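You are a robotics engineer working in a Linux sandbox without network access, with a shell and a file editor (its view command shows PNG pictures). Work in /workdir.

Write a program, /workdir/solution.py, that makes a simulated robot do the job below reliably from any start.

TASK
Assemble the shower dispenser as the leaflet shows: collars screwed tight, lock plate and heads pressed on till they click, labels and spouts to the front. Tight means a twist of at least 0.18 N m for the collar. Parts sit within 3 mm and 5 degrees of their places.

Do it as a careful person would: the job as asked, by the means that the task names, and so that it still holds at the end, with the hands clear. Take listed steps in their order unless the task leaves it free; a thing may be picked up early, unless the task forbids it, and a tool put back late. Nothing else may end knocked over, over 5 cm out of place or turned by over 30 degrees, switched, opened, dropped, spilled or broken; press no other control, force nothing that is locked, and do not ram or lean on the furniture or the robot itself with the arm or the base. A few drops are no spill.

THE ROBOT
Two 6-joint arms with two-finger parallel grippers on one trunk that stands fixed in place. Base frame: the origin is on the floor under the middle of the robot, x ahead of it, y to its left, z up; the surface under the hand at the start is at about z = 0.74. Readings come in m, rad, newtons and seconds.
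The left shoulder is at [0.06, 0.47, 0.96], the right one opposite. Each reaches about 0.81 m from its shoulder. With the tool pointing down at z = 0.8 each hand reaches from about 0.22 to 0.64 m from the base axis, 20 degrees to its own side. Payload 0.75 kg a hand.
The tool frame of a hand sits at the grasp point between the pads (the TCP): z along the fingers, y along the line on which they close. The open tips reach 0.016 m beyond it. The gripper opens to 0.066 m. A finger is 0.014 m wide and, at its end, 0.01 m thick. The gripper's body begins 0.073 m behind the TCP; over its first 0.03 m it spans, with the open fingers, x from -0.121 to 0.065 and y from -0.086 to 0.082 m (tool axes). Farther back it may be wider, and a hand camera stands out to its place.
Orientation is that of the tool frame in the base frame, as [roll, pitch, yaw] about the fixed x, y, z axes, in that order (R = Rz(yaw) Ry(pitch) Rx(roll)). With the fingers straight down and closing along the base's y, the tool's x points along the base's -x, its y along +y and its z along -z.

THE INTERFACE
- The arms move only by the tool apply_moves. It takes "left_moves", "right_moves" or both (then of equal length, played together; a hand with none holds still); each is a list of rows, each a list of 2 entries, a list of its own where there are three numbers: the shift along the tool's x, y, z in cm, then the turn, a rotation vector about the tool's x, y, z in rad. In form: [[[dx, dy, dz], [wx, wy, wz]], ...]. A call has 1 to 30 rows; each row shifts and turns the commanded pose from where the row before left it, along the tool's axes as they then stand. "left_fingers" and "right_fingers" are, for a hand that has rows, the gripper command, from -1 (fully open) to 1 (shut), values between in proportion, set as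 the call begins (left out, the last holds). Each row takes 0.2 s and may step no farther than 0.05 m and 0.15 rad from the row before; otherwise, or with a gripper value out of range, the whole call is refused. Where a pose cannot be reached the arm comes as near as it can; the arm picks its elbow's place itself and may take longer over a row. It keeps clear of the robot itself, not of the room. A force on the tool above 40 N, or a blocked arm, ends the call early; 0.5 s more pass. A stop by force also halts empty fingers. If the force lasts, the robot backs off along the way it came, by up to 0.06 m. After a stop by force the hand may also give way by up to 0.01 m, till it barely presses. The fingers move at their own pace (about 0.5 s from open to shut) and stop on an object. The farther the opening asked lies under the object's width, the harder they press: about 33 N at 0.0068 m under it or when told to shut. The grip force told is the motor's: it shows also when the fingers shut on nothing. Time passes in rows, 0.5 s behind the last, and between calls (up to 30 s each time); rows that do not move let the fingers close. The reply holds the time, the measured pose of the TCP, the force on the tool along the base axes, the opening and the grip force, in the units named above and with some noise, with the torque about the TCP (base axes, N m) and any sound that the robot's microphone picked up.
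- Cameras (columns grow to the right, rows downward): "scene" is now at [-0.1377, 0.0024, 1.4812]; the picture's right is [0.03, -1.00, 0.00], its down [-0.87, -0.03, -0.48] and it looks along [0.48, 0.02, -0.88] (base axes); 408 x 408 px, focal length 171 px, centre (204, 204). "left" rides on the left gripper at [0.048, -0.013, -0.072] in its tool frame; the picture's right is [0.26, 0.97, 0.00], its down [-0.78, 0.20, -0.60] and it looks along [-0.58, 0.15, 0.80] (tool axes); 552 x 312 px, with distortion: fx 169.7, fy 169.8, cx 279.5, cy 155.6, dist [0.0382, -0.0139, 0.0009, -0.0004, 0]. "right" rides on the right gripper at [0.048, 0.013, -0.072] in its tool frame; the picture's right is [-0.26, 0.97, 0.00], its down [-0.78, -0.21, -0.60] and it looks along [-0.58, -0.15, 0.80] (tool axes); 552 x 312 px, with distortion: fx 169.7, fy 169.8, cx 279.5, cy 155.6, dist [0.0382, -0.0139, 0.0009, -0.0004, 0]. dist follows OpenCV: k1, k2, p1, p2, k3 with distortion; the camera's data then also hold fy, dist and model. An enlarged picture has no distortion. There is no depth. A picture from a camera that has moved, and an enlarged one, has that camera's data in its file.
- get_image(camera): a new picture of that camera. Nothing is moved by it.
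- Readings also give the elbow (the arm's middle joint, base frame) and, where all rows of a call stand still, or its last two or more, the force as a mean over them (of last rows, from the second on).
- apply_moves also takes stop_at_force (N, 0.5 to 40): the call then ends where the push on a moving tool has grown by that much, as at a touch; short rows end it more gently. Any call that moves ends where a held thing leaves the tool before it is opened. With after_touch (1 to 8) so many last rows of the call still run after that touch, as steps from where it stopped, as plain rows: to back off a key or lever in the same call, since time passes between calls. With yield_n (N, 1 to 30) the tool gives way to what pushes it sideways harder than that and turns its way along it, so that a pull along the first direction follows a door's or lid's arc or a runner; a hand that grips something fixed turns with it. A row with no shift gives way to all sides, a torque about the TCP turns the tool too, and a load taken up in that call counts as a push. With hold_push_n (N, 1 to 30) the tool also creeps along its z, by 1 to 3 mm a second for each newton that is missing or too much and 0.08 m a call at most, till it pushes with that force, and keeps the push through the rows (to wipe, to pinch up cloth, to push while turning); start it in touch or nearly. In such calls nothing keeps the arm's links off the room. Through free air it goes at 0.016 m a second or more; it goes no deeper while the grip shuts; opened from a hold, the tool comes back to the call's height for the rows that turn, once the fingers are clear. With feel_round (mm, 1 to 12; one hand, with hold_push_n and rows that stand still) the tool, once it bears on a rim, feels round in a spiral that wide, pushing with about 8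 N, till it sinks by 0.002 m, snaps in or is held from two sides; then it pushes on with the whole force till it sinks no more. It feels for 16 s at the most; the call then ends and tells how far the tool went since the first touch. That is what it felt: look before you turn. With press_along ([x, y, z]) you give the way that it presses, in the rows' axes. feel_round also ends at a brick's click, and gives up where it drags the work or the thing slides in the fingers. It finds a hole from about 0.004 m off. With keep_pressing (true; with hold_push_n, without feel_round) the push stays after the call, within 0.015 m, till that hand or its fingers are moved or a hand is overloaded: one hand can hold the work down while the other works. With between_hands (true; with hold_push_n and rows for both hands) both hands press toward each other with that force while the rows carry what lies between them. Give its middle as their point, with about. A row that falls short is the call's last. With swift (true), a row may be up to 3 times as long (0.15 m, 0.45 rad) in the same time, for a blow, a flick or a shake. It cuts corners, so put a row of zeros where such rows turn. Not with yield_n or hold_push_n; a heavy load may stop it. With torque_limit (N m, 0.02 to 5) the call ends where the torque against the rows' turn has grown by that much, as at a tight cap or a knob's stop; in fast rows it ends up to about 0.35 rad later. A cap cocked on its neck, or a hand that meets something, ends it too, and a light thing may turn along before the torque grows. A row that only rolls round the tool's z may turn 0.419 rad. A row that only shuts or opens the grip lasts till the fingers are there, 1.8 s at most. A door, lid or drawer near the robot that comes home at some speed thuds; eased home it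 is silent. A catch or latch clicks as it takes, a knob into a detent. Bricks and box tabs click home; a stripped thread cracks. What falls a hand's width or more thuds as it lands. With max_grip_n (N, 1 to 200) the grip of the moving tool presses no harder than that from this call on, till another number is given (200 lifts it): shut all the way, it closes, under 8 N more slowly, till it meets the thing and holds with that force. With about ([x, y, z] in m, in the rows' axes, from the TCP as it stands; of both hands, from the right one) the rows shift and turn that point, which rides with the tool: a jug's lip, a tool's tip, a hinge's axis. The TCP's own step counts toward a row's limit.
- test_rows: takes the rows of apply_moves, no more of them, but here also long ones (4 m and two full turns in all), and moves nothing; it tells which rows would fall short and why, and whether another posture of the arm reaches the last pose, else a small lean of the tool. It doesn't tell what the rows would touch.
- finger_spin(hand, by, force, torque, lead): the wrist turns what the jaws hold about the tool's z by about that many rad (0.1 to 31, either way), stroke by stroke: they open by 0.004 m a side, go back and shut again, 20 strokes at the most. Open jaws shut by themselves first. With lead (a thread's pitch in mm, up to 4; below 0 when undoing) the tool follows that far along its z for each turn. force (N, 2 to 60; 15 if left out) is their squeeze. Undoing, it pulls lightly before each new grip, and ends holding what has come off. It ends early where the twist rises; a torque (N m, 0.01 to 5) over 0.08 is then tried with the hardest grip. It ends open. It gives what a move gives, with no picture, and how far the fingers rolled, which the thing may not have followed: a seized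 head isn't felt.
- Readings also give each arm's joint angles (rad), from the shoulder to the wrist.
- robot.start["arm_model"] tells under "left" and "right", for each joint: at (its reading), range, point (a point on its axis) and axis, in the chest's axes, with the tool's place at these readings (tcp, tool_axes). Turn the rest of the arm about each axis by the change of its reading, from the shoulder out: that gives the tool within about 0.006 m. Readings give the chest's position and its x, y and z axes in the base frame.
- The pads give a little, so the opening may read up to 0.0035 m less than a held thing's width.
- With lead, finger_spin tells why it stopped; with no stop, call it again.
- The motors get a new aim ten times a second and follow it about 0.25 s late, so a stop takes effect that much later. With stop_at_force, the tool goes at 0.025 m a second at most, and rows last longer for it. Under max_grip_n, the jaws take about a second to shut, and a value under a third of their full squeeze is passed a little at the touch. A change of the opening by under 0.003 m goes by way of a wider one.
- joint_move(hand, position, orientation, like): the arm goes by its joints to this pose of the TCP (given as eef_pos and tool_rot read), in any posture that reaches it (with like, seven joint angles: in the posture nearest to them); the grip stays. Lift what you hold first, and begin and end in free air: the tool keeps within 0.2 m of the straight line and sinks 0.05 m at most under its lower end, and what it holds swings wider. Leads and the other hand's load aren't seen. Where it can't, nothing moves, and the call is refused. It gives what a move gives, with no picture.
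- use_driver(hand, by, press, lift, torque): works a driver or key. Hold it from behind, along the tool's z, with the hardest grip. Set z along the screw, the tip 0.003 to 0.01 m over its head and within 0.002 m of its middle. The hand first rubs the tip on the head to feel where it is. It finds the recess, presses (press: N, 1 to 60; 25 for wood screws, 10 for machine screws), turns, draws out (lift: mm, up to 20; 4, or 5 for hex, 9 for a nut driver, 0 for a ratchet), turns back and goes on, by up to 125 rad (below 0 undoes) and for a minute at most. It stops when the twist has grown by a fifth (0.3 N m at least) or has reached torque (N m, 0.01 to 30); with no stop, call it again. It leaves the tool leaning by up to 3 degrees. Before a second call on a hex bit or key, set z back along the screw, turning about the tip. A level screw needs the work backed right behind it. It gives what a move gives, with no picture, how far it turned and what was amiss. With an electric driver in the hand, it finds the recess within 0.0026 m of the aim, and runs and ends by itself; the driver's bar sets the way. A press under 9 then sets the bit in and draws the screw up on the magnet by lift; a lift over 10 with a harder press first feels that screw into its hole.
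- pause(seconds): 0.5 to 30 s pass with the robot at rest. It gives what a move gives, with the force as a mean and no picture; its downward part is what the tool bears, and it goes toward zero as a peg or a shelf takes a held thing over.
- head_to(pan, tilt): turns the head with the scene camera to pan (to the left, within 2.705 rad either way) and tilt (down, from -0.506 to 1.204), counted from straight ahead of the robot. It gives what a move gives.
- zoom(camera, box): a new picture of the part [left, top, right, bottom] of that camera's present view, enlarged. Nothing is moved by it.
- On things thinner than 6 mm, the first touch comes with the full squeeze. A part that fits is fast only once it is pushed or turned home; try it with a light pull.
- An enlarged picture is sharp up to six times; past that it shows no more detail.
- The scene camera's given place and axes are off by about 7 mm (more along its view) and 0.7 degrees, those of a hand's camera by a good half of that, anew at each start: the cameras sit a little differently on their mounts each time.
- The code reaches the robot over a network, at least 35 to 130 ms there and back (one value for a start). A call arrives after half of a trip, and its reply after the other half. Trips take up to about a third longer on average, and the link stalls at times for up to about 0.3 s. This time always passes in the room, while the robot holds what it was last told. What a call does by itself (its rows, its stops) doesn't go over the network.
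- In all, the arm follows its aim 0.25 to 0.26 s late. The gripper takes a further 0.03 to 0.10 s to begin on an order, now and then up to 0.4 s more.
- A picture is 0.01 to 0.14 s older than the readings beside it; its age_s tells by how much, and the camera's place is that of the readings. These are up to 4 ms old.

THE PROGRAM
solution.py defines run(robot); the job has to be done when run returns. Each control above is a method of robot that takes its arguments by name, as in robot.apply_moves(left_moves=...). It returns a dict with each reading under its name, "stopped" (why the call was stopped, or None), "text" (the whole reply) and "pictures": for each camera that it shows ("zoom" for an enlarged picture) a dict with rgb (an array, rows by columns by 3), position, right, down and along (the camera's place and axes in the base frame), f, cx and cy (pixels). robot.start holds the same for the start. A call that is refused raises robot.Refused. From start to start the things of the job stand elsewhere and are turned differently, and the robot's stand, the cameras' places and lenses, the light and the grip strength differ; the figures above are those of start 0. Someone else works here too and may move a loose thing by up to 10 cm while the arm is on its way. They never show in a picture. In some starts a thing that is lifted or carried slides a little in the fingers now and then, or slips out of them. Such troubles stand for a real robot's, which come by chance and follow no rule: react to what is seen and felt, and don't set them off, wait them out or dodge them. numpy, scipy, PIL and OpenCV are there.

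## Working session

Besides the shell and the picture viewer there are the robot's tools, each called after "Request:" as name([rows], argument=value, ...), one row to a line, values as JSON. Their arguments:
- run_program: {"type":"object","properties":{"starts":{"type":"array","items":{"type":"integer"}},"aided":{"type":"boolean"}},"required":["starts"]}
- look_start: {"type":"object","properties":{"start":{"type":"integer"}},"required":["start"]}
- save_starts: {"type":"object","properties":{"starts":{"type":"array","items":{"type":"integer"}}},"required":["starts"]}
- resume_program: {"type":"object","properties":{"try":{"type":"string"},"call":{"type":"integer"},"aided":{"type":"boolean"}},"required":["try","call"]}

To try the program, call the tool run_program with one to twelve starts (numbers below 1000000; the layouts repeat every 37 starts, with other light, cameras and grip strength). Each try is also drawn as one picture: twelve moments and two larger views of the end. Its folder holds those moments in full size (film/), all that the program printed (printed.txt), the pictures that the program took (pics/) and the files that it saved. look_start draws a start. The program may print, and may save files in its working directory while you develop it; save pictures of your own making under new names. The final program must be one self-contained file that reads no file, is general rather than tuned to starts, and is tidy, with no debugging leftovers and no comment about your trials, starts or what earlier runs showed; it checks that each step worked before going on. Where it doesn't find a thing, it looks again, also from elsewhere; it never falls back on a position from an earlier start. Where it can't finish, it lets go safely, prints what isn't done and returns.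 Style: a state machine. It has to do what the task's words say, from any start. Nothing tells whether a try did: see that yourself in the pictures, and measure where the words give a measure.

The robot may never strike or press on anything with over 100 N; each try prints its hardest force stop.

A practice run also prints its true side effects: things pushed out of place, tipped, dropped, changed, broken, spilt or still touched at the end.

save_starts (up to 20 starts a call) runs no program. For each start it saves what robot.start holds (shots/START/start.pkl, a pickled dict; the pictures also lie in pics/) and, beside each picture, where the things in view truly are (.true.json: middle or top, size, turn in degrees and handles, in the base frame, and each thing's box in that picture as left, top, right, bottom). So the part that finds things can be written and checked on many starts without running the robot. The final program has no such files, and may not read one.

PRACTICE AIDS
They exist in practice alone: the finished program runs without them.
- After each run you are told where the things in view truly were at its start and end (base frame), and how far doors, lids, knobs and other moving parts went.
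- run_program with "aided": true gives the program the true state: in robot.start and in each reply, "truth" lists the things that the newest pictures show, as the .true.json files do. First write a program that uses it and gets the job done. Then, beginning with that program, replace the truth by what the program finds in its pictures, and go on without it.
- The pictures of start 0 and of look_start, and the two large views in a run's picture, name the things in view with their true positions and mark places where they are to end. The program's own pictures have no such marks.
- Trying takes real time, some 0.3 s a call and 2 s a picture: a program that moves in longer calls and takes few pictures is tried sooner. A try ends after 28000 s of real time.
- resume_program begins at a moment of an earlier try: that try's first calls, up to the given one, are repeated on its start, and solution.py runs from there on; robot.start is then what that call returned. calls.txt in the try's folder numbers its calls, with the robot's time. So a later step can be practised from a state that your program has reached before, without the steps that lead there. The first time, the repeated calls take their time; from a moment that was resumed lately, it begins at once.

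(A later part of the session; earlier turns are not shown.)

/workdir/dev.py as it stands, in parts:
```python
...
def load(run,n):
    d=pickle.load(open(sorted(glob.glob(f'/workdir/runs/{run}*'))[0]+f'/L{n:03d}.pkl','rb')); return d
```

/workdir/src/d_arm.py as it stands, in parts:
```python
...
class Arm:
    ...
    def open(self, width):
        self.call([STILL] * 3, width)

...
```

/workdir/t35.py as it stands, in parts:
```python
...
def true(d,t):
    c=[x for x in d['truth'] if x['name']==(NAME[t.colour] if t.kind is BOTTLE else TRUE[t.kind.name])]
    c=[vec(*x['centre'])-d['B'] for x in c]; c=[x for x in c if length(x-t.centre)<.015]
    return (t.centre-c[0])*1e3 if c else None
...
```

```bash
cd /workdir; cat t13.py; ls shots/21 shots/21/pics; python - <<'E'
import json
for t in json.load(open('/workdir/shots/21/pics/000_scene.true.json')) if isinstance(json.load(open('/workdir/shots/21/pics/000_scene.true.json')),list) else json.load(open('/workdir/shots/21/pics/000_scene.true.json')).get('things',[]): print({k:v for k,v in t.items() if k!='box'})
E
```

```text
from dev import *
import json
WS=pickle.load(open('WS.pkl','rb')); ST=pickle.load(open('shots/1/start.pkl','rb'))
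def world(n):
    w=World(Replay(ST,[])); tr=[]
    for f in glob.glob(f'shots/{n}/pics/*scene.true.json'): tr+=(lambda j: j if isinstance(j,list) else j['things'])(json.load(open(f)))
    ws=[r for r in WS if int(r[-2:])%37==n]
    if ws: tr=pickle.load(open(ws[0]+'/log.pkl','rb'))['truth']
    B=[vec(*t['centre'][:2],.75) for t in tr if 'bracket' in t['name']][0]
    w.shelf.local=base=shift(*-B); w.leaflet.local=shift(.42,0,-.01)
    for t in tr:
        if t['name']=='leaflet': w.leaflet.local=shift(*(t['centre']-B)[:2],-.01)@spin(Z,(t['yaw']+90)*DEG)
    for a in w.arms: a.mount=base@a.shoulder; a.locate(a.shoulder@forward(a.parking)[0])
    if ws:
        for t,(t.found,t.sure,t.local,t.credit,_) in zip(w.things,WS[ws[0]][0]):
            t.found=t.found and t.credit>.52 or t.kind is BOTTLE
        w.leaflet.local=WS[ws[0]][3]
    else:
        for k,t in enumerate(w.things):
            c=[x for x in tr if x['name']==(NAME[t.colour] if t.kind is BOTTLE else TRUE[t.kind.name])]
            if t.kind is PUMP: t.local=PUMP.homes[k-4]; t.found=t.sure=True
            elif c:
                tr.remove(c[0]); x=c[0]; R=spin(Z,(x['yaw']+90)*DEG)
                if x['tilt']>30: print('  skip',t.name,x['tilt']); R=R@spin(X,90*DEG)
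                t.local=frame(p=x['centre']-B)@R@shift(*-t.kind.middle); t.found=t.sure=True
                if x['tilt']>30: t.local=t.kind.grounded(t.local)
    for t in w.things: t.faces[0]=1; t.sure=True
    fix={0:(0,(291,194,15),(.99,.12,0)),6:(2,(273,168,27),(.965,.03,.26)),21:(0,(271,167,34),(.88,.18,.44)),29:(2,(311,251,15),(.9,.4,0))}
    if n in fix:
        k,c,z=fix[n]; z=unit(vec(*z)); y=unit(np.cross(z,Z)); w.things[k].local=frame(np.c_[np.cross(y,z),y,z],vec(*c)*MM)@shift(*-BOTTLE.middle)
    return w,B
if __name__=='__main__':
  for n in map(int,sys.argv[1:]):
    w,B=world(n); out=[]; t0=time.time()
    for step in w.steps:
        for i in range(9):
            parts=[t for t in w.things if t.found and not t.seat and any(s.takes(t) for s in step)]
            if not parts: break
            m=best_move(w,parts,step)
            if not m:
                out.append('NONE(%s %s)'%(parts[0].name,parts[0].centre*1e3)); t=parts[0]; s=[s for s in step if s.takes(t)][0]
            else: t,s=m.thing,m.seat; out.append('%s%s%.1f%s'%(t.name[:2],m.arm.side[0].upper(),m.cost,'' if isinstance(s,Seat) else '*'))
            t.local=s.pose
            if isinstance(s,Seat):
                s.fill(t)
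                if t.kind is COLLAR:
                    try: a,tilt,f,l=plan_stroke(w,t,None); out.append('(%s %d %.1f)'%(a.side[0],tilt/DEG,f-l))
                    except Trouble: out.append('(NOSTROKE)')
    print(n,B[:2],' '.join(out),'%.0fs'%(time.time()-t0),flush=True)
shots/21:
pics
start.pkl

shots/21/pics:
000_left.json
000_left.png
000_left.true.json
000_right.json
000_right.png
000_right.true.json
000_scene.json
000_scene.png
000_scene.true.json
{'name': 'shampoo bottle', 'centre': [0.666, 0.107, 0.784], 'size': [0.05, 0.05, 0.106], 'yaw': 104.0, 'tilt': 64, 'foot_top_z': [0.739, 0.83]}
{'name': 'pump', 'centre': [0.565, 0.24, 0.816], 'size': [0.023, 0.023, 0.12], 'yaw': -90.0, 'tilt': 0, 'foot_top_z': [0.756, 0.876]}
{'name': 'conditioner bottle', 'centre': [0.5, 0.104, 0.803], 'size': [0.05, 0.05, 0.106], 'yaw': 175.0, 'tilt': 0, 'foot_top_z': [0.75, 0.856]}
{'name': 'pump', 'centre': [0.565, 0.18, 0.816], 'size': [0.023, 0.023, 0.12], 'yaw': -90.0, 'tilt': 0, 'foot_top_z': [0.756, 0.876]}
{'name': 'body wash bottle', 'centre': [0.359, 0.248, 0.803], 'size': [0.05, 0.05, 0.106], 'yaw': 99.0, 'tilt': 0, 'foot_top_z': [0.75, 0.856]}
{'name': 'collar', 'centre': [0.39, -0.255, 0.758], 'size': [0.032, 0.03, 0.016], 'yaw': -90.0, 'tilt': 0, 'foot_top_z': [0.75, 0.766]}
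{'name': 'pump head', 'centre': [0.541, -0.275, 0.772], 'size': [0.025, 0.053, 0.021], 'yaw': -90.0, 'tilt': 0, 'foot_top_z': [0.762, 0.783]}
{'name': 'collar', 'centre': [0.4, -0.308, 0.758], 'size': [0.032, 0.03, 0.016], 'yaw': -146.0, 'tilt': 0, 'foot_top_z': [0.75, 0.766]}
{'name': 'pump head', 'centre': [0.541, -0.335, 0.772], 'size': [0.025, 0.053, 0.021], 'yaw': -90.0, 'tilt': 0, 'foot_top_z': [0.762, 0.783]}
{'name': 'collar', 'centre': [0.39, -0.375, 0.758], 'size': [0.032, 0.03, 0.016], 'yaw': -90.0, 'tilt': 0, 'foot_top_z': [0.75, 0.766]}
{'name': 'pump head', 'centre': [0.541, -0.395, 0.772], 'size': [0.025, 0.053, 0.021], 'yaw': -90.0, 'tilt': 0, 'foot_top_z': [0.762, 0.783]}
{'name': 'lock plate', 'centre': [0.56, -0.09, 0.766], 'size': [0.238, 0.046, 0.005], 'yaw': -90.0, 'tilt': 0, 'foot_top_z': [0.764, 0.769]}
{'name': 'dispenser bracket', 'centre': [0.395, -0.06, 0.806], 'size': [0.24, 0.07, 0.112], 'yaw': -90.0, 'tilt': 0, 'foot_top_z': [0.75, 0.862]}
{'name': 'dispenser parts board', 'centre': [0.465, -0.06, 0.792], 'size': [0.78, 0.31, 0.104], 'yaw': -90.0, 'tilt': 0, 'foot_top_z': [0.74, 0.844]}
{'name': 'yellow cloth', 'centre': [0.469, 0.465, 0.746], 'corners': [[0.61, 0.383, 0.743], [0.602, 0.51, 0.745], [0.34, 0.55, 0.756], [0.361, 0.361, 0.743]], 'top_z': 0.759}
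```

```bash
cd /workdir; cat src/c_arm.py; sed -n 1,70p src/e_models.py; ls runs | tr '\n' ' '
```

```text
# ---------------------------------------------------------------- the arms' kinematics

DOWN = np.diag([-1.0, 1.0, -1.0])
UPPER_ARM, UPPER_BEND, FOREARM, HAND = np.hypot(0.3, 0.06), np.arctan2(0.06, 0.3), 0.3, 0.2
JOINT_LOW = vec(-2.6, -1.2, 0.36, -2.8, 0.3, -2.98)
JOINT_HIGH = vec(2.6, 1.19, 2.75, 2.8, 2.12, 2.98)
JOINT_AXES = (2, 1, 1, 2, 1, 2)
LINKS = np.array([[0, 0, 0], [0.06, 0, 0.3], [0, 0, FOREARM], [0, 0, 0], [0, 0, 0], [0, 0, HAND]])


def about(axis, angle):
    """Rotation matrices about a coordinate axis, for any array of angles."""
    i, j = (axis + 1) % 3, (axis + 2) % 3
    R = np.zeros(np.shape(angle) + (3, 3))
    R[..., axis, axis] = 1
    R[..., i, i] = R[..., j, j] = np.cos(angle)
    R[..., j, i] = np.sin(angle)
    R[..., i, j] = -R[..., j, i]
    return R


def forward(q):
    """The tool's pose from the shoulder, and each joint's place and axis, for any array of postures."""
    R, p = np.eye(3), np.zeros(q.shape[:-1] + (3,))
    places, axes = [], []
    for j, axis in enumerate(JOINT_AXES):
        R = R @ about(axis, q[..., j])
        places.append(p)
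        axes.append(R[..., axis])
        p = p + R @ LINKS[j]
    return frame(R, p), np.stack(places, -2), np.stack(axes, -2)


def backward(T):
    """The postures for tool poses given from the shoulder, and how far inside the joints' limits they lie."""
    wrist = T[..., :3, 3] - HAND * T[..., :3, 2]
    far = length(wrist)
    bend = np.arccos(np.clip((far ** 2 - UPPER_ARM ** 2 - FOREARM ** 2) / (2 * UPPER_ARM * FOREARM), -1, 1))
    swing = np.arctan2(wrist[..., 1], wrist[..., 0])
    lift = (np.arccos(wrist[..., 2] / far) - UPPER_BEND
            - np.arctan2(FOREARM * np.sin(bend), UPPER_ARM + FOREARM * np.cos(bend)))
    elbow = bend + UPPER_BEND
    R = np.swapaxes(about(2, swing) @ about(1, lift + elbow), -1, -2) @ T[..., :3, :3]
    q = np.stack([swing, lift, elbow, np.arctan2(R[..., 1, 2], R[..., 0, 2]),
                  np.arccos(np.clip(R[..., 2, 2], -1, 1)), np.arctan2(R[..., 2, 1], -R[..., 2, 0])], -1)
    return q, (np.minimum(q - JOINT_LOW, JOINT_HIGH - q) * vec(1, 3, 1, 1, 1, 1)).min(-1)
# ---------------------------------------------------------------- what things look like (mm)
# The board's frame has its origin on the board under the bracket's middle; the dispenser's front faces -x.

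BOARD = vec(-85, -390, 225, 390)
TABLE_Z = -10
POCKETS = {'green': 64, 'blue': 0, 'orange': -64}
POST_Y, POST_TOP = 108, 101
FLOOR, RIM, NECK_TOP = 8, 31.8, 106
RACK_X, RACK_YS, RACK_TOP = 170, (180, 240, 300), 94
PEG_X, PEG_YS, PEG_TOP = 160, (-215, -275, -335), 12
COLLAR_YS = (-195, -255, -315)
PLATE_REST = (165, -30, 14)


def board_shape():
    s = Shape(2.5)
    x0, y0, x1, y1 = BOARD + vec(6, 6, -6, -6)
    s.loop([(x0, y0, 0), (x1, y0, 0), (x1, y1, 0), (x0, y1, 0)])
    s.box((*BOARD[:2], TABLE_Z), (*BOARD[2:], -2), edges='')
    s.box((RACK_X - 25, 145.5, RACK_TOP - 7.3), (RACK_X + 25, 334.5, RACK_TOP), edges='tb')
    for y in (145.5, 327.3):
        s.box((RACK_X - 25, y, 0), (RACK_X + 25, y + 7.2, RACK_TOP - 7.3), edges='v')
    for y in (-100, 40):
        s.box((130, y - 5, 0), (200, y + 5, PLATE_REST[2]), edges='tv')
    for y in PEG_YS:
        s.drum(PEG_X, y, 8.6, 0, PEG_TOP, edges='tv')
        s.drum(PEG_X, y, 3.5, PEG_TOP, 20, edges='')
    return s


def bracket_shape():
    s = Shape(2.0)
    s.box((-34.1, -119.3, 0), (34.1, 119.3, 7.8), edges='t')
    s.box((-28.5, -93.5, FLOOR), (28.5, 93.5, RIM), edges='tv')
    for y in POCKETS.values():
        s.loop([(-26, y - 26, RIM), (26, y - 26, RIM), (26, y + 26, RIM), (-26, y + 26, RIM)])
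    for y in (-POST_Y, POST_Y):
        s.drum(0, y, 5.8, FLOOR, POST_TOP, edges='tv')
        s.drum(0, y, 2.9, POST_TOP, 108, edges='v')
        s.drum(0, y, 2.9, 108, 112, top=1.3, edges='tv')
    return s


def shelf_shape():
    """The robot's own base plate, in the base frame."""
    s = Shape(6.0)
    s.line((177, -450, 835), (177, 450, 835))
    s.box((-100, -750, 790), (177, 750, 835), edges='')
    return s


def leaflet_shape():
    s = Shape(5.0)
    foot, slope = vec(-96, 0, 0), vec(134, 0, 265)
    front = unit(np.cross(slope, Y))
    for share in (0, 0.47, 0.9, 1):
        s.line(foot + share * slope - 205 * Y, foot + share * slope + 205 * Y, front, front)
    for y in (-210, -100, 0, 100, 210):
        s.line(foot + y * Y, foot + 0.9 * slope + y * Y, front, front)
    s.solid([corner + y * Y for corner in (foot, foot + slope, -foot) for y in (-210, 210)])
    return s


def bottle_shape():
    s = Shape(2.0)
    s.box((-25, -25, 0), (25, 25, 92), radius=3.9)
    s.drum(0, 0, 12, 92, NECK_TOP, edges='tv')
    s.ring(0, 0, NECK_TOP, 8.4, out=-1)
    return s

002_start1 004_start0 005_start0 006_start0 006_start20 007_start0 008_start0 009_start1 009_start4 010_start1 011_start1 012_start37 012_start38 012_start39 012_start40 013_start43 013_start45 013_start46 013_start48 013_start52 013_start54 013_start55 013_start58 013_start61 013_start64 013_start65 013_start70 014_start1 015_start1 016_start1 017_start1 018_start1 019_start1 020_start1 021_start1 022_start1 023_start1 024_start1 025_start1 025_start14 025_start18 025_start4 026_start13 026_start2 026_start4 026_start6 027_start11 027_start17 027_start24 027_start8 028_start103 028_start51 028_start85 028_start91 029_start1 029_start14 029_start4 029_start5 030_start1 030_start14 030_start4 030_start5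 031_start111 031_start117 031_start125 031_start130 032_start114 032_start135 032_start139 032_start162 033_start172 033_start76 033_start82 033_start99 034_start113 034_start209 034_start83 034_start92 035_start44 035_start49 035_start53 035_start89 036_start101 036_start107 036_start68 036_start71 
```

```bash
cd /workdir; ls runs/013_start58 runs/013_start58/pics runs/013_start58/film | head -60; python t13.py 21
```

```text
runs/013_start58:
calls.txt
film.png
log.pkl
printed.txt
solution.py
21 [ 0.4  -0.06] blL1.0 orL2.8 NONE(green bottle [271. 167.  34.]) puL1.2 puL2.0 puL3.1 coR0.2 (r 0 5.6) coR0.4 (r 0 5.6) coR0.9 (l 0 5.4) plR1.3 heR0.5 heR0.6 heR0.8 16sls: cannot access 'runs/013_start58/pics': No such file or directory
ls: cannot access 'runs/013_start58/film': No such file or directory
```

```bash
cd /workdir; wc -l src/*.py; cat mk.sh; cat exp.py; cat ed.py; diff -r src bak/s11 && echo same; ls
```

```text
   244 src/a_geom.py
   263 src/b_view.py
    46 src/c_arm.py
   223 src/d_arm.py
   121 src/e_models.py
   359 src/f_things.py
   314 src/g_world.py
   392 src/h_plan.py
   395 src/i_skills.py
   225 src/j_job.py
  2582 total
#!/bin/bash
# mk.sh exp.py -> solution.py with the dev harness
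cd /workdir; (for f in src/[a-y]_*.py; do cat $f; echo; echo; done; cat dbg.py; [ -n "$1" ] && cat $1) > solution.py; python -c "import ast;ast.parse(open('solution.py').read())"
def run(robot): dev_run(robot, None, 14)
def sub(f,*pairs):
    f=f if '/' in f or f.endswith('.py') else __import__('glob').glob('/workdir/src/%s_*.py'%f)[0]
    s=open(f).read()
    for a,b in pairs:
        assert s.count(a)==1,(f,a,s.count(a)); s=s.replace(a,b)
    open(f,'w').write(s)
def between(f,a,b,new):
    f=f if '/' in f or f.endswith('.py') else __import__('glob').glob('/workdir/src/%s_*.py'%f)[0]
    s=open(f).read(); assert s.count(a)==1,(a,s.count(a)); i=s.index(a); j=s.index(b,i) if b else len(s)
    open(f,'w').write(s[:i]+new+s[j:])
same
C.pkl
D.json
H0.pkl
HL.pkl
HV.pkl
SC.pkl
SH.pkl
SH2.pkl
WS.pkl
bak
bundle.out
bundle.py
ch.pkl
crop.py
dbg.py
dev.py
dims.py
e1.py
e2.py
e3.py
e4.py
e5.py
e6.py
ed.py
exp.py
exp_tilt.py
explib.py
f.sh
hs.py
hv.py
lay.py
lg.sh
mk.sh
mont.py
old
old_chain.py
ov.py
ov.sh
pc.py
pics
prof
prof.py
runs
sheet.py
shh.py
shots
shp.py
shv.py
solution.py
src
start0
t1.py
t10.py
t11.py
t12.py
t13.py
t14.py
t15.py
t16.py
t17.py
t18.py
t19.py
t2.py
t20.py
t21.py
t22.py
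t23.py
t24.py
t25.py
t26.py
t27.py
t28.py
t29.py
t3.py
t30.py
t31.py
t32.py
t33.py
t34.py
t35.py
t36.py
t37.py
t38.py
t39.py
t4.out
t4.py
t40.py
t41.py
t42.py
t43.py
t44.py
t45.py
t46.py
t47.py
t48.py
t49.py
t5.py
t50.py
t5b.py
t6.py
t7.py
t8.py
t9.py
v
```

```bash
cd /workdir; cat src/a_*.py src/b_*.py
```

```text
from itertools import permutations, product

import numpy as np
import cv2
from scipy.linalg import block_diag
from scipy.spatial import ConvexHull
from scipy.spatial.transform import Rotation

# ---------------------------------------------------------------- rigid motions (4 x 4 matrices; m, rad)

MM = 0.001
DEG = np.pi / 180
X, Y, Z = np.eye(3)
RANDOM = np.random.default_rng(0)


def vec(*values):
    return np.array(values, float)


def dot(a, b):
    return np.einsum('...i,...i', a, b)


def length(v):
    return np.sqrt(dot(v, v))


def unit(v):
    return v / np.maximum(length(v), 1e-12)[..., None]


def turn(rotvecs):
    rotvecs = np.array(rotvecs, float)
    return Rotation.from_rotvec(rotvecs.reshape(-1, 3)).as_matrix().reshape(rotvecs.shape + (3,))


def rotvec(R):
    return Rotation.from_matrix(R.reshape(-1, 3, 3)).as_rotvec().reshape(R.shape[:-1])


def frame(R=np.eye(3), p=(0, 0, 0)):
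    T = np.zeros(np.broadcast_shapes(np.shape(R)[:-2], np.shape(p)[:-1]) + (4, 4))
    T[..., :3, :3], T[..., :3, 3], T[..., 3, 3] = R, p, 1
    return T


def shift(x=0.0, y=0.0, z=0.0):
    return frame(p=np.stack(np.broadcast_arrays(x, y, z), -1))


def spin(axis, angle):
    return frame(turn(np.multiply.outer(angle, axis)))


def inv(T):
    R = np.swapaxes(T[..., :3, :3], -1, -2)
    return frame(R, -(R @ T[..., :3, 3:])[..., 0])


def carry(T, points):
    """Points taken through one pose, or through each of an array of poses."""
    if T.ndim == 2:
        return np.asarray(points) @ T[:3, :3].T + T[:3, 3]
    return points @ np.swapaxes(T[..., :3, :3], -1, -2) + T[..., None, :3, 3]


def nudged(T, step):
    """A pose shifted and turned about its own origin by a six-vector, given in the outer axes."""
    return frame(turn(step[..., 3:]) @ T[..., :3, :3], T[..., :3, 3] + step[..., :3])


def offset(A, B):
    """The six-vector by which A is nudged to B."""
    R = B[..., :3, :3] @ np.swapaxes(A[..., :3, :3], -1, -2)
    return np.concatenate([B[..., :3, 3] - A[..., :3, 3], rotvec(R)], -1)


def wrap(angle, period=2 * np.pi):
    return (angle + period / 2) % period - period / 2


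def heading(T):
    return np.arctan2(T[..., 1, 0], T[..., 0, 0])


def lean(T):
    return np.arccos(np.clip(T[..., 2, 2], -1, 1))


def spread(*deviations):
    """A covariance from deviations in mm (three) and degrees (three)."""
    return np.diag((vec(*deviations) * np.repeat([MM, DEG], 3)) ** 2)


def scatter(covariance, count):
    return RANDOM.standard_normal((count, 6)) @ np.linalg.cholesky(covariance).T


# ---------------------------------------------------------------- shapes: sampled edges and convex solids


class Solid:
    def __init__(self, corners):
        self.corners = corners
        self.planes = np.unique(np.round(ConvexHull(corners).equations, 7), axis=0)
        self.middle = (corners.min(0) + corners.max(0)) / 2
        self.radius = length(corners - self.middle).max()

    def span(self, starts, rays, grow=0.0):
        """Where the lines start + t * ray enter and leave; they miss where the first is the greater."""
        normals = self.planes[:, :3]
        rate = normals @ np.atleast_2d(rays).T + 1e-9
        at = (grow - normals @ np.atleast_2d(starts).T - self.planes[:, 3:]) / rate
        return np.where(rate < 0, at, -np.inf).max(0), np.where(rate > 0, at, np.inf).min(0)


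class Shape:
    """A rigid thing, given in mm. Each edge sample has a point, a tangent, two axes across it, in those axes the
    normals of the faces that meet there, a rounding radius, a side (for round flanks) and its edge's number."""

    def __init__(self, pitch=2.0, dark=False):
        self.pitch, self.dark = pitch, dark
        self.table = np.zeros((0, 19), np.float32)
        self.solids = []

    def add(self, P, T, N1, N2, radius=0.0, side=0):
        n, number = len(P), self.table[-1, -1] + 1 if len(self.table) else 0
        U = unit(np.cross(T, vec(0.48, 0.6, 0.64)))
        V = np.cross(T, U)
        vectors = [np.broadcast_to(c, (n, 3)) for c in (P * MM, T, U, V)]
        numbers = [np.broadcast_to(c, n) for c in (dot(N1, U), dot(N1, V), dot(N2, U), dot(N2, V), radius * MM, side, number)]
        self.table = np.vstack([self.table, np.column_stack(vectors + numbers)]).astype(np.float32)

    def line(self, a, b, n1=Z, n2=Z, radius=0.0, side=0):
        a, b = vec(*a), vec(*b)
        n = max(3, int(length(b - a) / self.pitch + 0.5))
        s = (np.arange(n) + 0.5) / n
        if np.ndim(radius):
            radius = radius[0] + s * (radius[1] - radius[0])
        self.add(a + s[:, None] * (b - a), unit(b - a), n1, n2, radius, side)

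    def loop(self, corners, normal=Z):
        for a, b in zip(corners, np.roll(corners, 1, 0)):
            self.line(a, b, normal, normal)

    def ring(self, x, y, z, r, up=1, out=1, radius=0.0):
        n = max(16, int(2 * np.pi * r / self.pitch + 0.5))
        for quarter in np.array_split(2 * np.pi * (np.arange(n) + 0.5) / n, 4):
            radial = np.c_[np.cos(quarter), np.sin(quarter), 0 * quarter]
            P = vec(x, y, z - up * radius) + (r - out * radius) * radial
            self.add(P, np.cross(Z, radial), up * Z, out * radial, radius)

    def solid(self, corners):
        self.solids.append(Solid(np.asarray(corners, float) * MM))

    def box(self, lo, hi, radius=0.0, edges='tbv'):
        """Edges: t on top, b at the bottom, v upright."""
        ends = np.array([lo, hi], float)
        core = ends + [[radius], [-radius]]
        for k in range(3):
            i, j = (k + 1) % 3, (k + 2) % 3
            for si, sj in np.ndindex(2, 2):
                a, b = core.copy()
                a[i] = b[i] = core[si, i]
                a[j] = b[j] = core[sj, j]
                if ('v' if k == 2 else 't' if a[2] == core[1, 2] else 'b') in edges:
                    self.line(a, b, np.eye(3)[i] * (2 * si - 1), np.eye(3)[j] * (2 * sj - 1), radius)
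        ends += [[0.35 * radius], [-0.35 * radius]]
        self.solid([ends[list(corner), [0, 1, 2]] for corner in np.ndindex(2, 2, 2)])

    def drum(self, x, y, r, z0, z1, radius=0.0, edges='tbv', top=None):
        """An upright cylinder, or a cone where the top's radius is given."""
        top = r if top is None else top
        if 't' in edges:
            self.ring(x, y, z1, top, 1, radius=radius)
        if 'b' in edges:
            self.ring(x, y, z0, r, -1, radius=radius)
        if 'v' in edges:
            for side in (1, -1):
                self.line((x, y, z0 + radius), (x, y, z1 - radius), radius=(r, top), side=side)
        cut = 0.35 * radius
        self.solid([[x + (q - cut) * np.cos(t), y + (q - cut) * np.sin(t), z]
                    for q, z in ((r, z0 + cut), (top, z1 - cut)) for t in np.arange(12) * np.pi / 6])

    def outline(self, eye, index=slice(None)):
        """Points and tangents of the edges as an eye (or each of many eyes) sees them, which of them face it, and
        to which side of a dark shape's contour it gets lighter."""
        table, eye = self.table[index], eye.astype(np.float32)
        P, T, U, V = np.split(table[:, :12], 4, 1)
        u1, v1, u2, v2, radius, side = table[:, 12:18].T
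        u, v = eye @ U.T - dot(P, U), eye @ V.T - dot(P, V)
        far = np.hypot(u, v) + 1e-9
        s = np.minimum(radius / far, 1)
        out = np.where(side != 0, side, np.sign(u * (v1 + v2) - v * (u1 + u2))) * np.sqrt(1 - s * s)
        P = P + (radius / far * (s * u - out * v))[..., None] * U + (radius / far * (s * v + out * u))[..., None] * V
        a, b = u * u1 + v * v1 - radius, u * u2 + v * v2 - radius
        contour = np.where(side != 0, s < 0.9, a * b < 0)
        return P, T, contour | (radius == 0) & (a > 0), np.sign(out) * contour * self.dark

    def ranges(self, eye, rays, grow):
        """How far each ray from an eye goes till it meets one of the solids, grown by so much."""
        far = np.full(len(rays), 9.0)
        to = np.array([solid.middle for solid in self.solids]) - eye
        radii = np.array([solid.radius for solid in self.solids]) + 2 * abs(grow)
        close = (to @ rays.T) ** 2 > (dot(to, to) - radii ** 2)[:, None]
        for k in np.flatnonzero(close.any(1)):
            enter, leave = self.solids[k].span(eye, rays[close[k]], grow)
            far[close[k]] = np.minimum(far[close[k]], np.where(np.maximum(enter, 0) < leave, enter, 9.0))
        return far

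    def outside(self, P):
        """How far each point lies outside the solids (below zero: inside)."""
        flat = P.reshape(-1, 3).T
        depths = [(solid.planes[:, :3] @ flat + solid.planes[:, 3:]).max(0) for solid in self.solids]
        return np.min(depths, 0).reshape(P.shape[:-1])

    def corners(self):
        return np.vstack([solid.corners for solid in self.solids])


class Body:
    """A shape with a pose, in the world or riding on another body."""

    held = False

    def __init__(self, shape=None, local=np.eye(4), parent=None, blur=-0.3 * MM):
        self.shape, self.local, self.parent = shape, local, parent
        self.blur = blur

    @property
    def pose(self):
        return self.base @ self.local

    @property
    def base(self):
        return np.eye(4) if self.parent is None else self.parent.pose

    def rides(self, other):
        return self is other or (self.parent is not None and self.parent.rides(other))

    def attach(self, parent):
        pose, self.parent = self.pose, parent
        self.local = inv(self.base) @ pose
# ---------------------------------------------------------------- pictures, and the fitting of bodies to them

HALO = 1.5 * MM


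def sample(image, uv):
    flat = np.asarray(uv, np.float32).reshape(-1, 2)
    padded = np.zeros((len(flat) // 1024 + 1, 1024, 2), np.float32)
    padded.reshape(-1, 2)[:len(flat)] = flat
    out = cv2.remap(image, padded, None, cv2.INTER_LINEAR, borderMode=cv2.BORDER_REPLICATE)
    return out.reshape(-1, *image.shape[2:])[:len(flat)].reshape(*np.shape(uv)[:-1], *image.shape[2:])


def grain(image, faint):
    """The direction of the edges at each pixel as a doubled angle, about of unit length where they are clear."""
    gx, gy = (np.atleast_3d(cv2.Sobel(image, cv2.CV_32F, i, 1 - i, scale=1 / 8)) for i in (1, 0))
    xx, xy, yy = (gx * gx).sum(2), (gx * gy).sum(2), (gy * gy).sum(2)
    return np.dstack([xx - yy, 2 * xy]) / (xx + yy + faint ** 2)[..., None]


def doubled(direction):
    """The doubled angle of the normal to a direction in the picture."""
    x, y = direction[..., 0], direction[..., 1]
    return np.stack([y * y - x * x, -2 * x * y], -1) / (x * x + y * y + 1e-12)[..., None]


def ranges(bodies, eye, rays):
    """How far each ray from an eye goes till it meets one of the bodies."""
    far = np.full(len(rays), 9.0)
    for body in bodies:
        pose = body.pose
        far = np.minimum(far, body.shape.ranges((eye - pose[:3, 3]) @ pose[:3, :3], rays @ pose[:3, :3], body.blur))
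    return far


class View:
    """One picture with its lens; the camera is a body whose axes are right, down and along."""

    def __init__(self, picture, camera):
        self.camera = camera
        self.rgb = np.ascontiguousarray(picture['rgb'], np.uint8)
        self.size = vec(*self.rgb.shape[1::-1])
        self.f = vec(picture['f'], picture.get('fy', picture['f']))
        self.c = vec(picture['cx'], picture['cy']) - 0.5
        self.dist = vec(*picture.get('dist', np.zeros(5)))
        axes = np.array([picture['right'], picture['down'], picture['along']], float).T
        self.told = frame(turn(rotvec(axes)), picture['position'])
        self.smooth = cv2.GaussianBlur(self.rgb.astype(np.float32), (0, 0), 0.7)
        self.maps = {}

    def pixels(self, Q):
        """Where points, given in the camera's axes, show."""
        depth = np.maximum(Q[..., 2], 1e-3)
        x, y = Q[..., 0] / depth, Q[..., 1] / depth
        if self.dist.any():
            k1, k2, p1, p2, k3 = self.dist.tolist()
            r2 = np.minimum(x * x + y * y, 4.0)
            k = 1 + r2 * (k1 + r2 * (k2 + r2 * k3))
            x, y = x * k + 2 * p1 * x * y + p2 * (r2 + 2 * x * x), y * k + p1 * (r2 + 2 * y * y) + 2 * p2 * x * y
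        (fx, fy), (cx, cy) = self.f.tolist(), self.c.tolist()
        return np.stack([x * fx + cx, y * fy + cy], -1)

    def project(self, P):
        return self.pixels(carry(inv(self.camera.pose), P))

    def rays(self, uv):
        K = np.array([[self.f[0], 0, self.c[0]], [0, self.f[1], self.c[1]], [0, 0, 1]])
        q = cv2.undistortPoints(np.asarray(uv, float).reshape(-1, 1, 2), K, self.dist).reshape(-1, 2)
        return unit(np.c_[q, np.ones(len(q))]) @ self.camera.pose[:3, :3].T

    def holds(self, uv, border=3):
        half = (self.size - 1) / 2
        return (np.abs(uv[..., 0] - half[0]) < half[0] - border) & (np.abs(uv[..., 1] - half[1]) < half[1] - border)

    def sees(self, P, bodies):
        """Which points of the world lie in the picture and behind none of the bodies."""
        Q = carry(inv(self.camera.pose), P)
        seen = self.holds(self.pixels(Q)) & (length(Q[:, :2]) < 1.9 * Q[:, 2])
        eye = self.camera.pose[:3, 3]
        seen[seen] = length(P[seen] - eye) < ranges(bodies, eye, unit(P[seen] - eye))
        return seen

    def edges(self, blur):
        if 'edges' not in self.maps:
            self.maps['edges'] = grain(np.log(self.smooth + 25), 0.05)
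        if blur not in self.maps:
            self.maps[blur] = cv2.GaussianBlur(self.maps['edges'], (0, 0), blur) * max(1.0, blur / 1.5)
        return self.maps[blur]

    def find_edges(self, uv, normal, lighter, reach):
        """Looks along each normal for the likeliest edge: how far off it is (px) and how clear (0 to 1). One that
        gets lighter to the wrong side is rather a gleam's."""
        n = int(np.ceil(reach.max())) + 2
        steps = np.arange(-n, n + 1.0)
        line = uv[:, None] + steps[:, None] * normal[:, None]
        along = 1.5 * np.c_[normal[:, 1], -normal[:, 0]][:, None]
        profile = sum(sample(self.smooth, line + k * along) for k in (-1, 0, 1)) / 3
        rise = (profile[:, 2:] - profile[:, :-2]) / 2
        slope = length(rise)
        left, mid, right = slope[:, :-2], slope[:, 1:-1], slope[:, 2:]
        place = steps[2:-2] + np.clip((left - right) / (2 * np.minimum(left - 2 * mid + right, -1e-9)), -0.5, 0.5)
        contrast = length(rise[:, 1:-1] / (profile[:, 2:-2] + 25))
        clear = contrast ** 2 / (contrast ** 2 + 0.04 ** 2)
        clear *= np.where(lighter[:, None] * rise[:, 1:-1].sum(2) < 0, 0.6, 1)
        merit = ((mid >= left) & (mid > right)) * clear * contrast ** 0.3 * np.exp(-(place / reach[:, None]) ** 2)
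        best = np.arange(len(uv)), merit.argmax(1)
        return place[best], clear[best] * (merit[best] > 0)


class Trace:
    """The edge samples of some bodies that one view shows, a few pixels apart and clear of a held part's contour."""

    def __init__(self, view, bodies, blockers, apart=4):
        self.view, self.bodies = view, bodies
        eye = view.camera.pose[:3, 3]
        self.index = [slice(None)] * len(bodies)
        P, T, facing, lighter, owner, edge = self.points()
        number = np.concatenate([np.arange(len(body.shape.table)) for body in bodies])
        keep = np.flatnonzero(facing & (np.abs(dot(unit(P - eye), T)) < 0.985) & view.sees(P, []))
        cell = (view.project(P[keep]) // apart) @ vec(1, 1000)
        keep = keep[np.unique(edge[keep] * 1e6 + cell, return_index=True)[1]]
        keep = np.sort(keep[view.sees(P[keep], blockers)])
        for load in (body for body in blockers if body.held):
            own = np.array([body is load for body in bodies])[owner[keep]]
            keep = keep[own | view.sees(P[keep], [Body(load.shape, load.pose, blur=HALO)])]
        self.index = [number[keep[owner[keep] == k]] for k in range(len(bodies))]
        self.owner, self.edge = owner[keep], np.unique(edge[keep], return_inverse=True)[1]
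        self.lighter, self.count = lighter[keep], len(keep)

    def points(self):
        parts = []
        for k, (body, index) in enumerate(zip(self.bodies, self.index)):
            pose = body.pose
            P, T, *sides = body.shape.outline(carry(inv(pose), self.view.camera.pose[:3, 3]), index)
            edge = body.shape.table[index, -1] + 1000 * k
            parts.append((carry(pose, P), T @ pose[:3, :3].T, *sides, np.full(len(P), k), edge))
        return [np.concatenate(column) for column in zip(*parts)]

    def project(self):
        """Sets the samples' places, their normals in the picture, and how they move along those."""
        self.P, T = self.points()[:2]
        self.uv = self.view.project(self.P)
        slopes = np.stack([self.view.project(self.P + 1e-5 * axis) - self.uv for axis in (X, Y, Z)], -1) / 1e-5
        along = unit(np.einsum('nij,nj->ni', slopes, T))
        self.normal = np.c_[-along[:, 1], along[:, 0]]
        self.pull = np.einsum('ni,nij->nj', self.normal, slopes)

    def sense(self, mover):
        """For each sample: 1 if it moves with a body, -1 if the camera does, 0 if both or neither do."""
        return vec(*[body.rides(mover) for body in self.bodies])[self.owner] - self.view.camera.rides(mover)

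    def jacobian(self, mover):
        R = mover.base[:3, :3]
        arms = self.P - mover.pose[:3, 3]
        return self.sense(mover)[:, None] * np.c_[self.pull @ R, np.cross(arms, self.pull) @ R]


def trace_all(views, bodies, blockers, apart=4):
    traces = [Trace(view, bodies, blockers, apart) for view in views]
    return [trace for trace in traces if trace.count]


def fit(views, bodies, blockers, priors, reaches=(2.0, 1.4, 1.0, 0.7, 0.5, 0.4, 0.4)):
    """Moves the bodies named in priors (body: (pose, covariance)) till the edges of all bodies lie on those of
    the pictures, which are sought within each of the reaches (mm) in turn. Gives the covariance of each."""
    weight = block_diag(*[np.linalg.inv(covariance) for _, covariance in priors.values()])
    for k, reach in enumerate(reaches):
        if k % 4 == 0:
            traces = trace_all(views, bodies, blockers)
        A = weight.copy()
        b = weight @ np.concatenate([offset(body.local, pose) for body, (pose, _) in priors.items()])
        for trace in traces:
            trace.project()
            scale = length(trace.pull) * MM
            window = np.clip(reach * (scale + 1.5), 1.3, 9)
            off, clear = trace.view.find_edges(trace.uv, trace.normal, trace.lighter, window)
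            w = clear / (1 + (2 * off / window) ** 2) ** 2
            w /= 0.4 ** 2 + np.bincount(trace.edge, w)[trace.edge] * (0.2 ** 2 + (0.15 * scale) ** 2)
            J = np.hstack([trace.jacobian(body) for body in priors])
            A += J.T @ (J * w[:, None])
            b += J.T @ (w * off)
        for body, step in zip(priors, np.linalg.solve(A, b).reshape(-1, 6)):
            body.local = nudged(body.local, step)
    covariance = np.linalg.inv(A)
    return {body: covariance[6 * k:6 * k + 6, 6 * k:6 * k + 6] for k, body in enumerate(priors)}


def support(views, bodies, blockers, evenly=False):
    """The share of the bodies' visible edges that the pictures bear out, and the number of samples seen. Taken evenly,
    it is low unless edges of all directions are borne out, so that a mere stripe does not pass for a part."""
    marks, ways = [np.zeros(0)], [np.zeros((0, 2))]
    for trace in trace_all(views, bodies, blockers):
        trace.project()
        near = 0.8 + 0.25 * length(trace.pull) * MM
        off, clear = trace.view.find_edges(trace.uv, trace.normal, trace.lighter, 2 * near)
        ways.append(doubled(trace.normal[:, ::-1] * (1, -1)))
        along = dot(unit(sample(trace.view.edges(0.7), trace.uv + off[:, None] * trace.normal)), ways[-1])
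        marks.append(np.sqrt(clear) * np.exp(-(off / near) ** 4) * (along > 0.6))
    marks, angles = np.concatenate(marks), np.arange(8) * np.pi / 4
    share = marks.sum() / (len(marks) + 5)
    if evenly:
        weights = np.maximum(np.vstack(ways) @ [np.cos(angles), np.sin(angles)] + 0.3, 0)
        share = min(share, 1.25 * np.min((marks @ weights + 3 * share) / (weights.sum(0) + 3)))
    return share, len(marks)


def scan(view, group, poses, blur):
    """How well the edges of a group of bodies agree at the best of many poses of the first (of nearly one turn),
    and that pose."""
    usual = poses[len(poses) // 2]
    bodies = [Body(body.shape, usual @ inv(group[0].pose) @ body.pose) for body in group]
    P, T = Trace(view, bodies, bodies, 6).points()[:2]
    ways = doubled(view.project(P + MM * T) - view.project(P))
    uv = view.pixels(carry((inv(view.camera.pose) @ poses @ inv(usual)).astype(np.float32), P.astype(np.float32)))
    merit = np.einsum('nmi,mi,nm->n', sample(view.edges(blur), uv), ways, view.holds(uv)) / (len(P) + 10)
    return merit.max(), poses[merit.argmax()]


def likeliest(results):
    """Of pairs of a merit and a pose, the best."""
    return max(results, key=lambda result: result[0], default=(0, None))


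def climb(merit, trials, vary, keep, children):
    """Keeps the best trials and lets each give way to the best of its children."""
    parents = trials[np.argsort(-merit(trials))[:keep]]
    brood = vary(np.repeat(parents, children, 0))
    brood[::children] = parents
    best = merit(brood).reshape(len(parents), children).argmax(1)
    return brood[np.arange(len(parents)) * children + best]


def seek(views, bodies, blockers, mover, covariance):
    """Tries many poses of one body within a covariance, and leaves it at the one whose edges agree best."""
    traces = trace_all(views, bodies, blockers, 7)
    for trace in traces:
        trace.project()
    J = np.vstack([np.zeros((1, 6))] + [trace.jacobian(mover) for trace in traces])
    moved = np.count_nonzero(J.any(1))
    if moved < 8:
        return
    H, weight = J.T @ J / moved, np.linalg.inv(covariance)
    start, base, back = mover.local, mover.base, inv(mover.pose)

    def merit(steps):
        move = base @ nudged(start, steps) @ back
        total = -0.006 * np.sum(steps @ weight * steps, 1)
        for trace in traces:
            view, pick = trace.view, np.flatnonzero(trace.sense(mover))[::moved // 250 + 1]
            to_camera = inv(view.camera.pose) @ (inv(move) if view.camera.rides(mover) else move)
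            uv = view.pixels(carry(to_camera.astype(np.float32), trace.P[pick].astype(np.float32)))
            ways = doubled(trace.normal[pick, ::-1] * (1, -1))
            total += np.einsum('nmi,mi->n', sample(view.edges(blur), uv), ways) * (moved // 250 + 1) / moved
        return total

    wide = np.sqrt(np.trace(H @ covariance))
    steps = np.vstack([np.zeros(6), scatter(1.5 * covariance, int(np.clip(20 * wide ** 2, 60, 3000)))])
    for pixels, keep in ((6, 40), (4, 24), (3, 16), (2, 10), (1.4, 6), (1, 4), (0.7, 2)):
        if pixels < 1.2 * max(wide, 1):
            blur = float(np.clip(round(0.7 * pixels), 1, 4))
            near = np.linalg.inv(4 * weight + H * 6 / pixels ** 2)
            steps = climb(merit, steps, lambda s: s + scatter(near, len(s)), keep, 30)
    mover.local = nudged(start, steps[merit(steps).argmax()])
```

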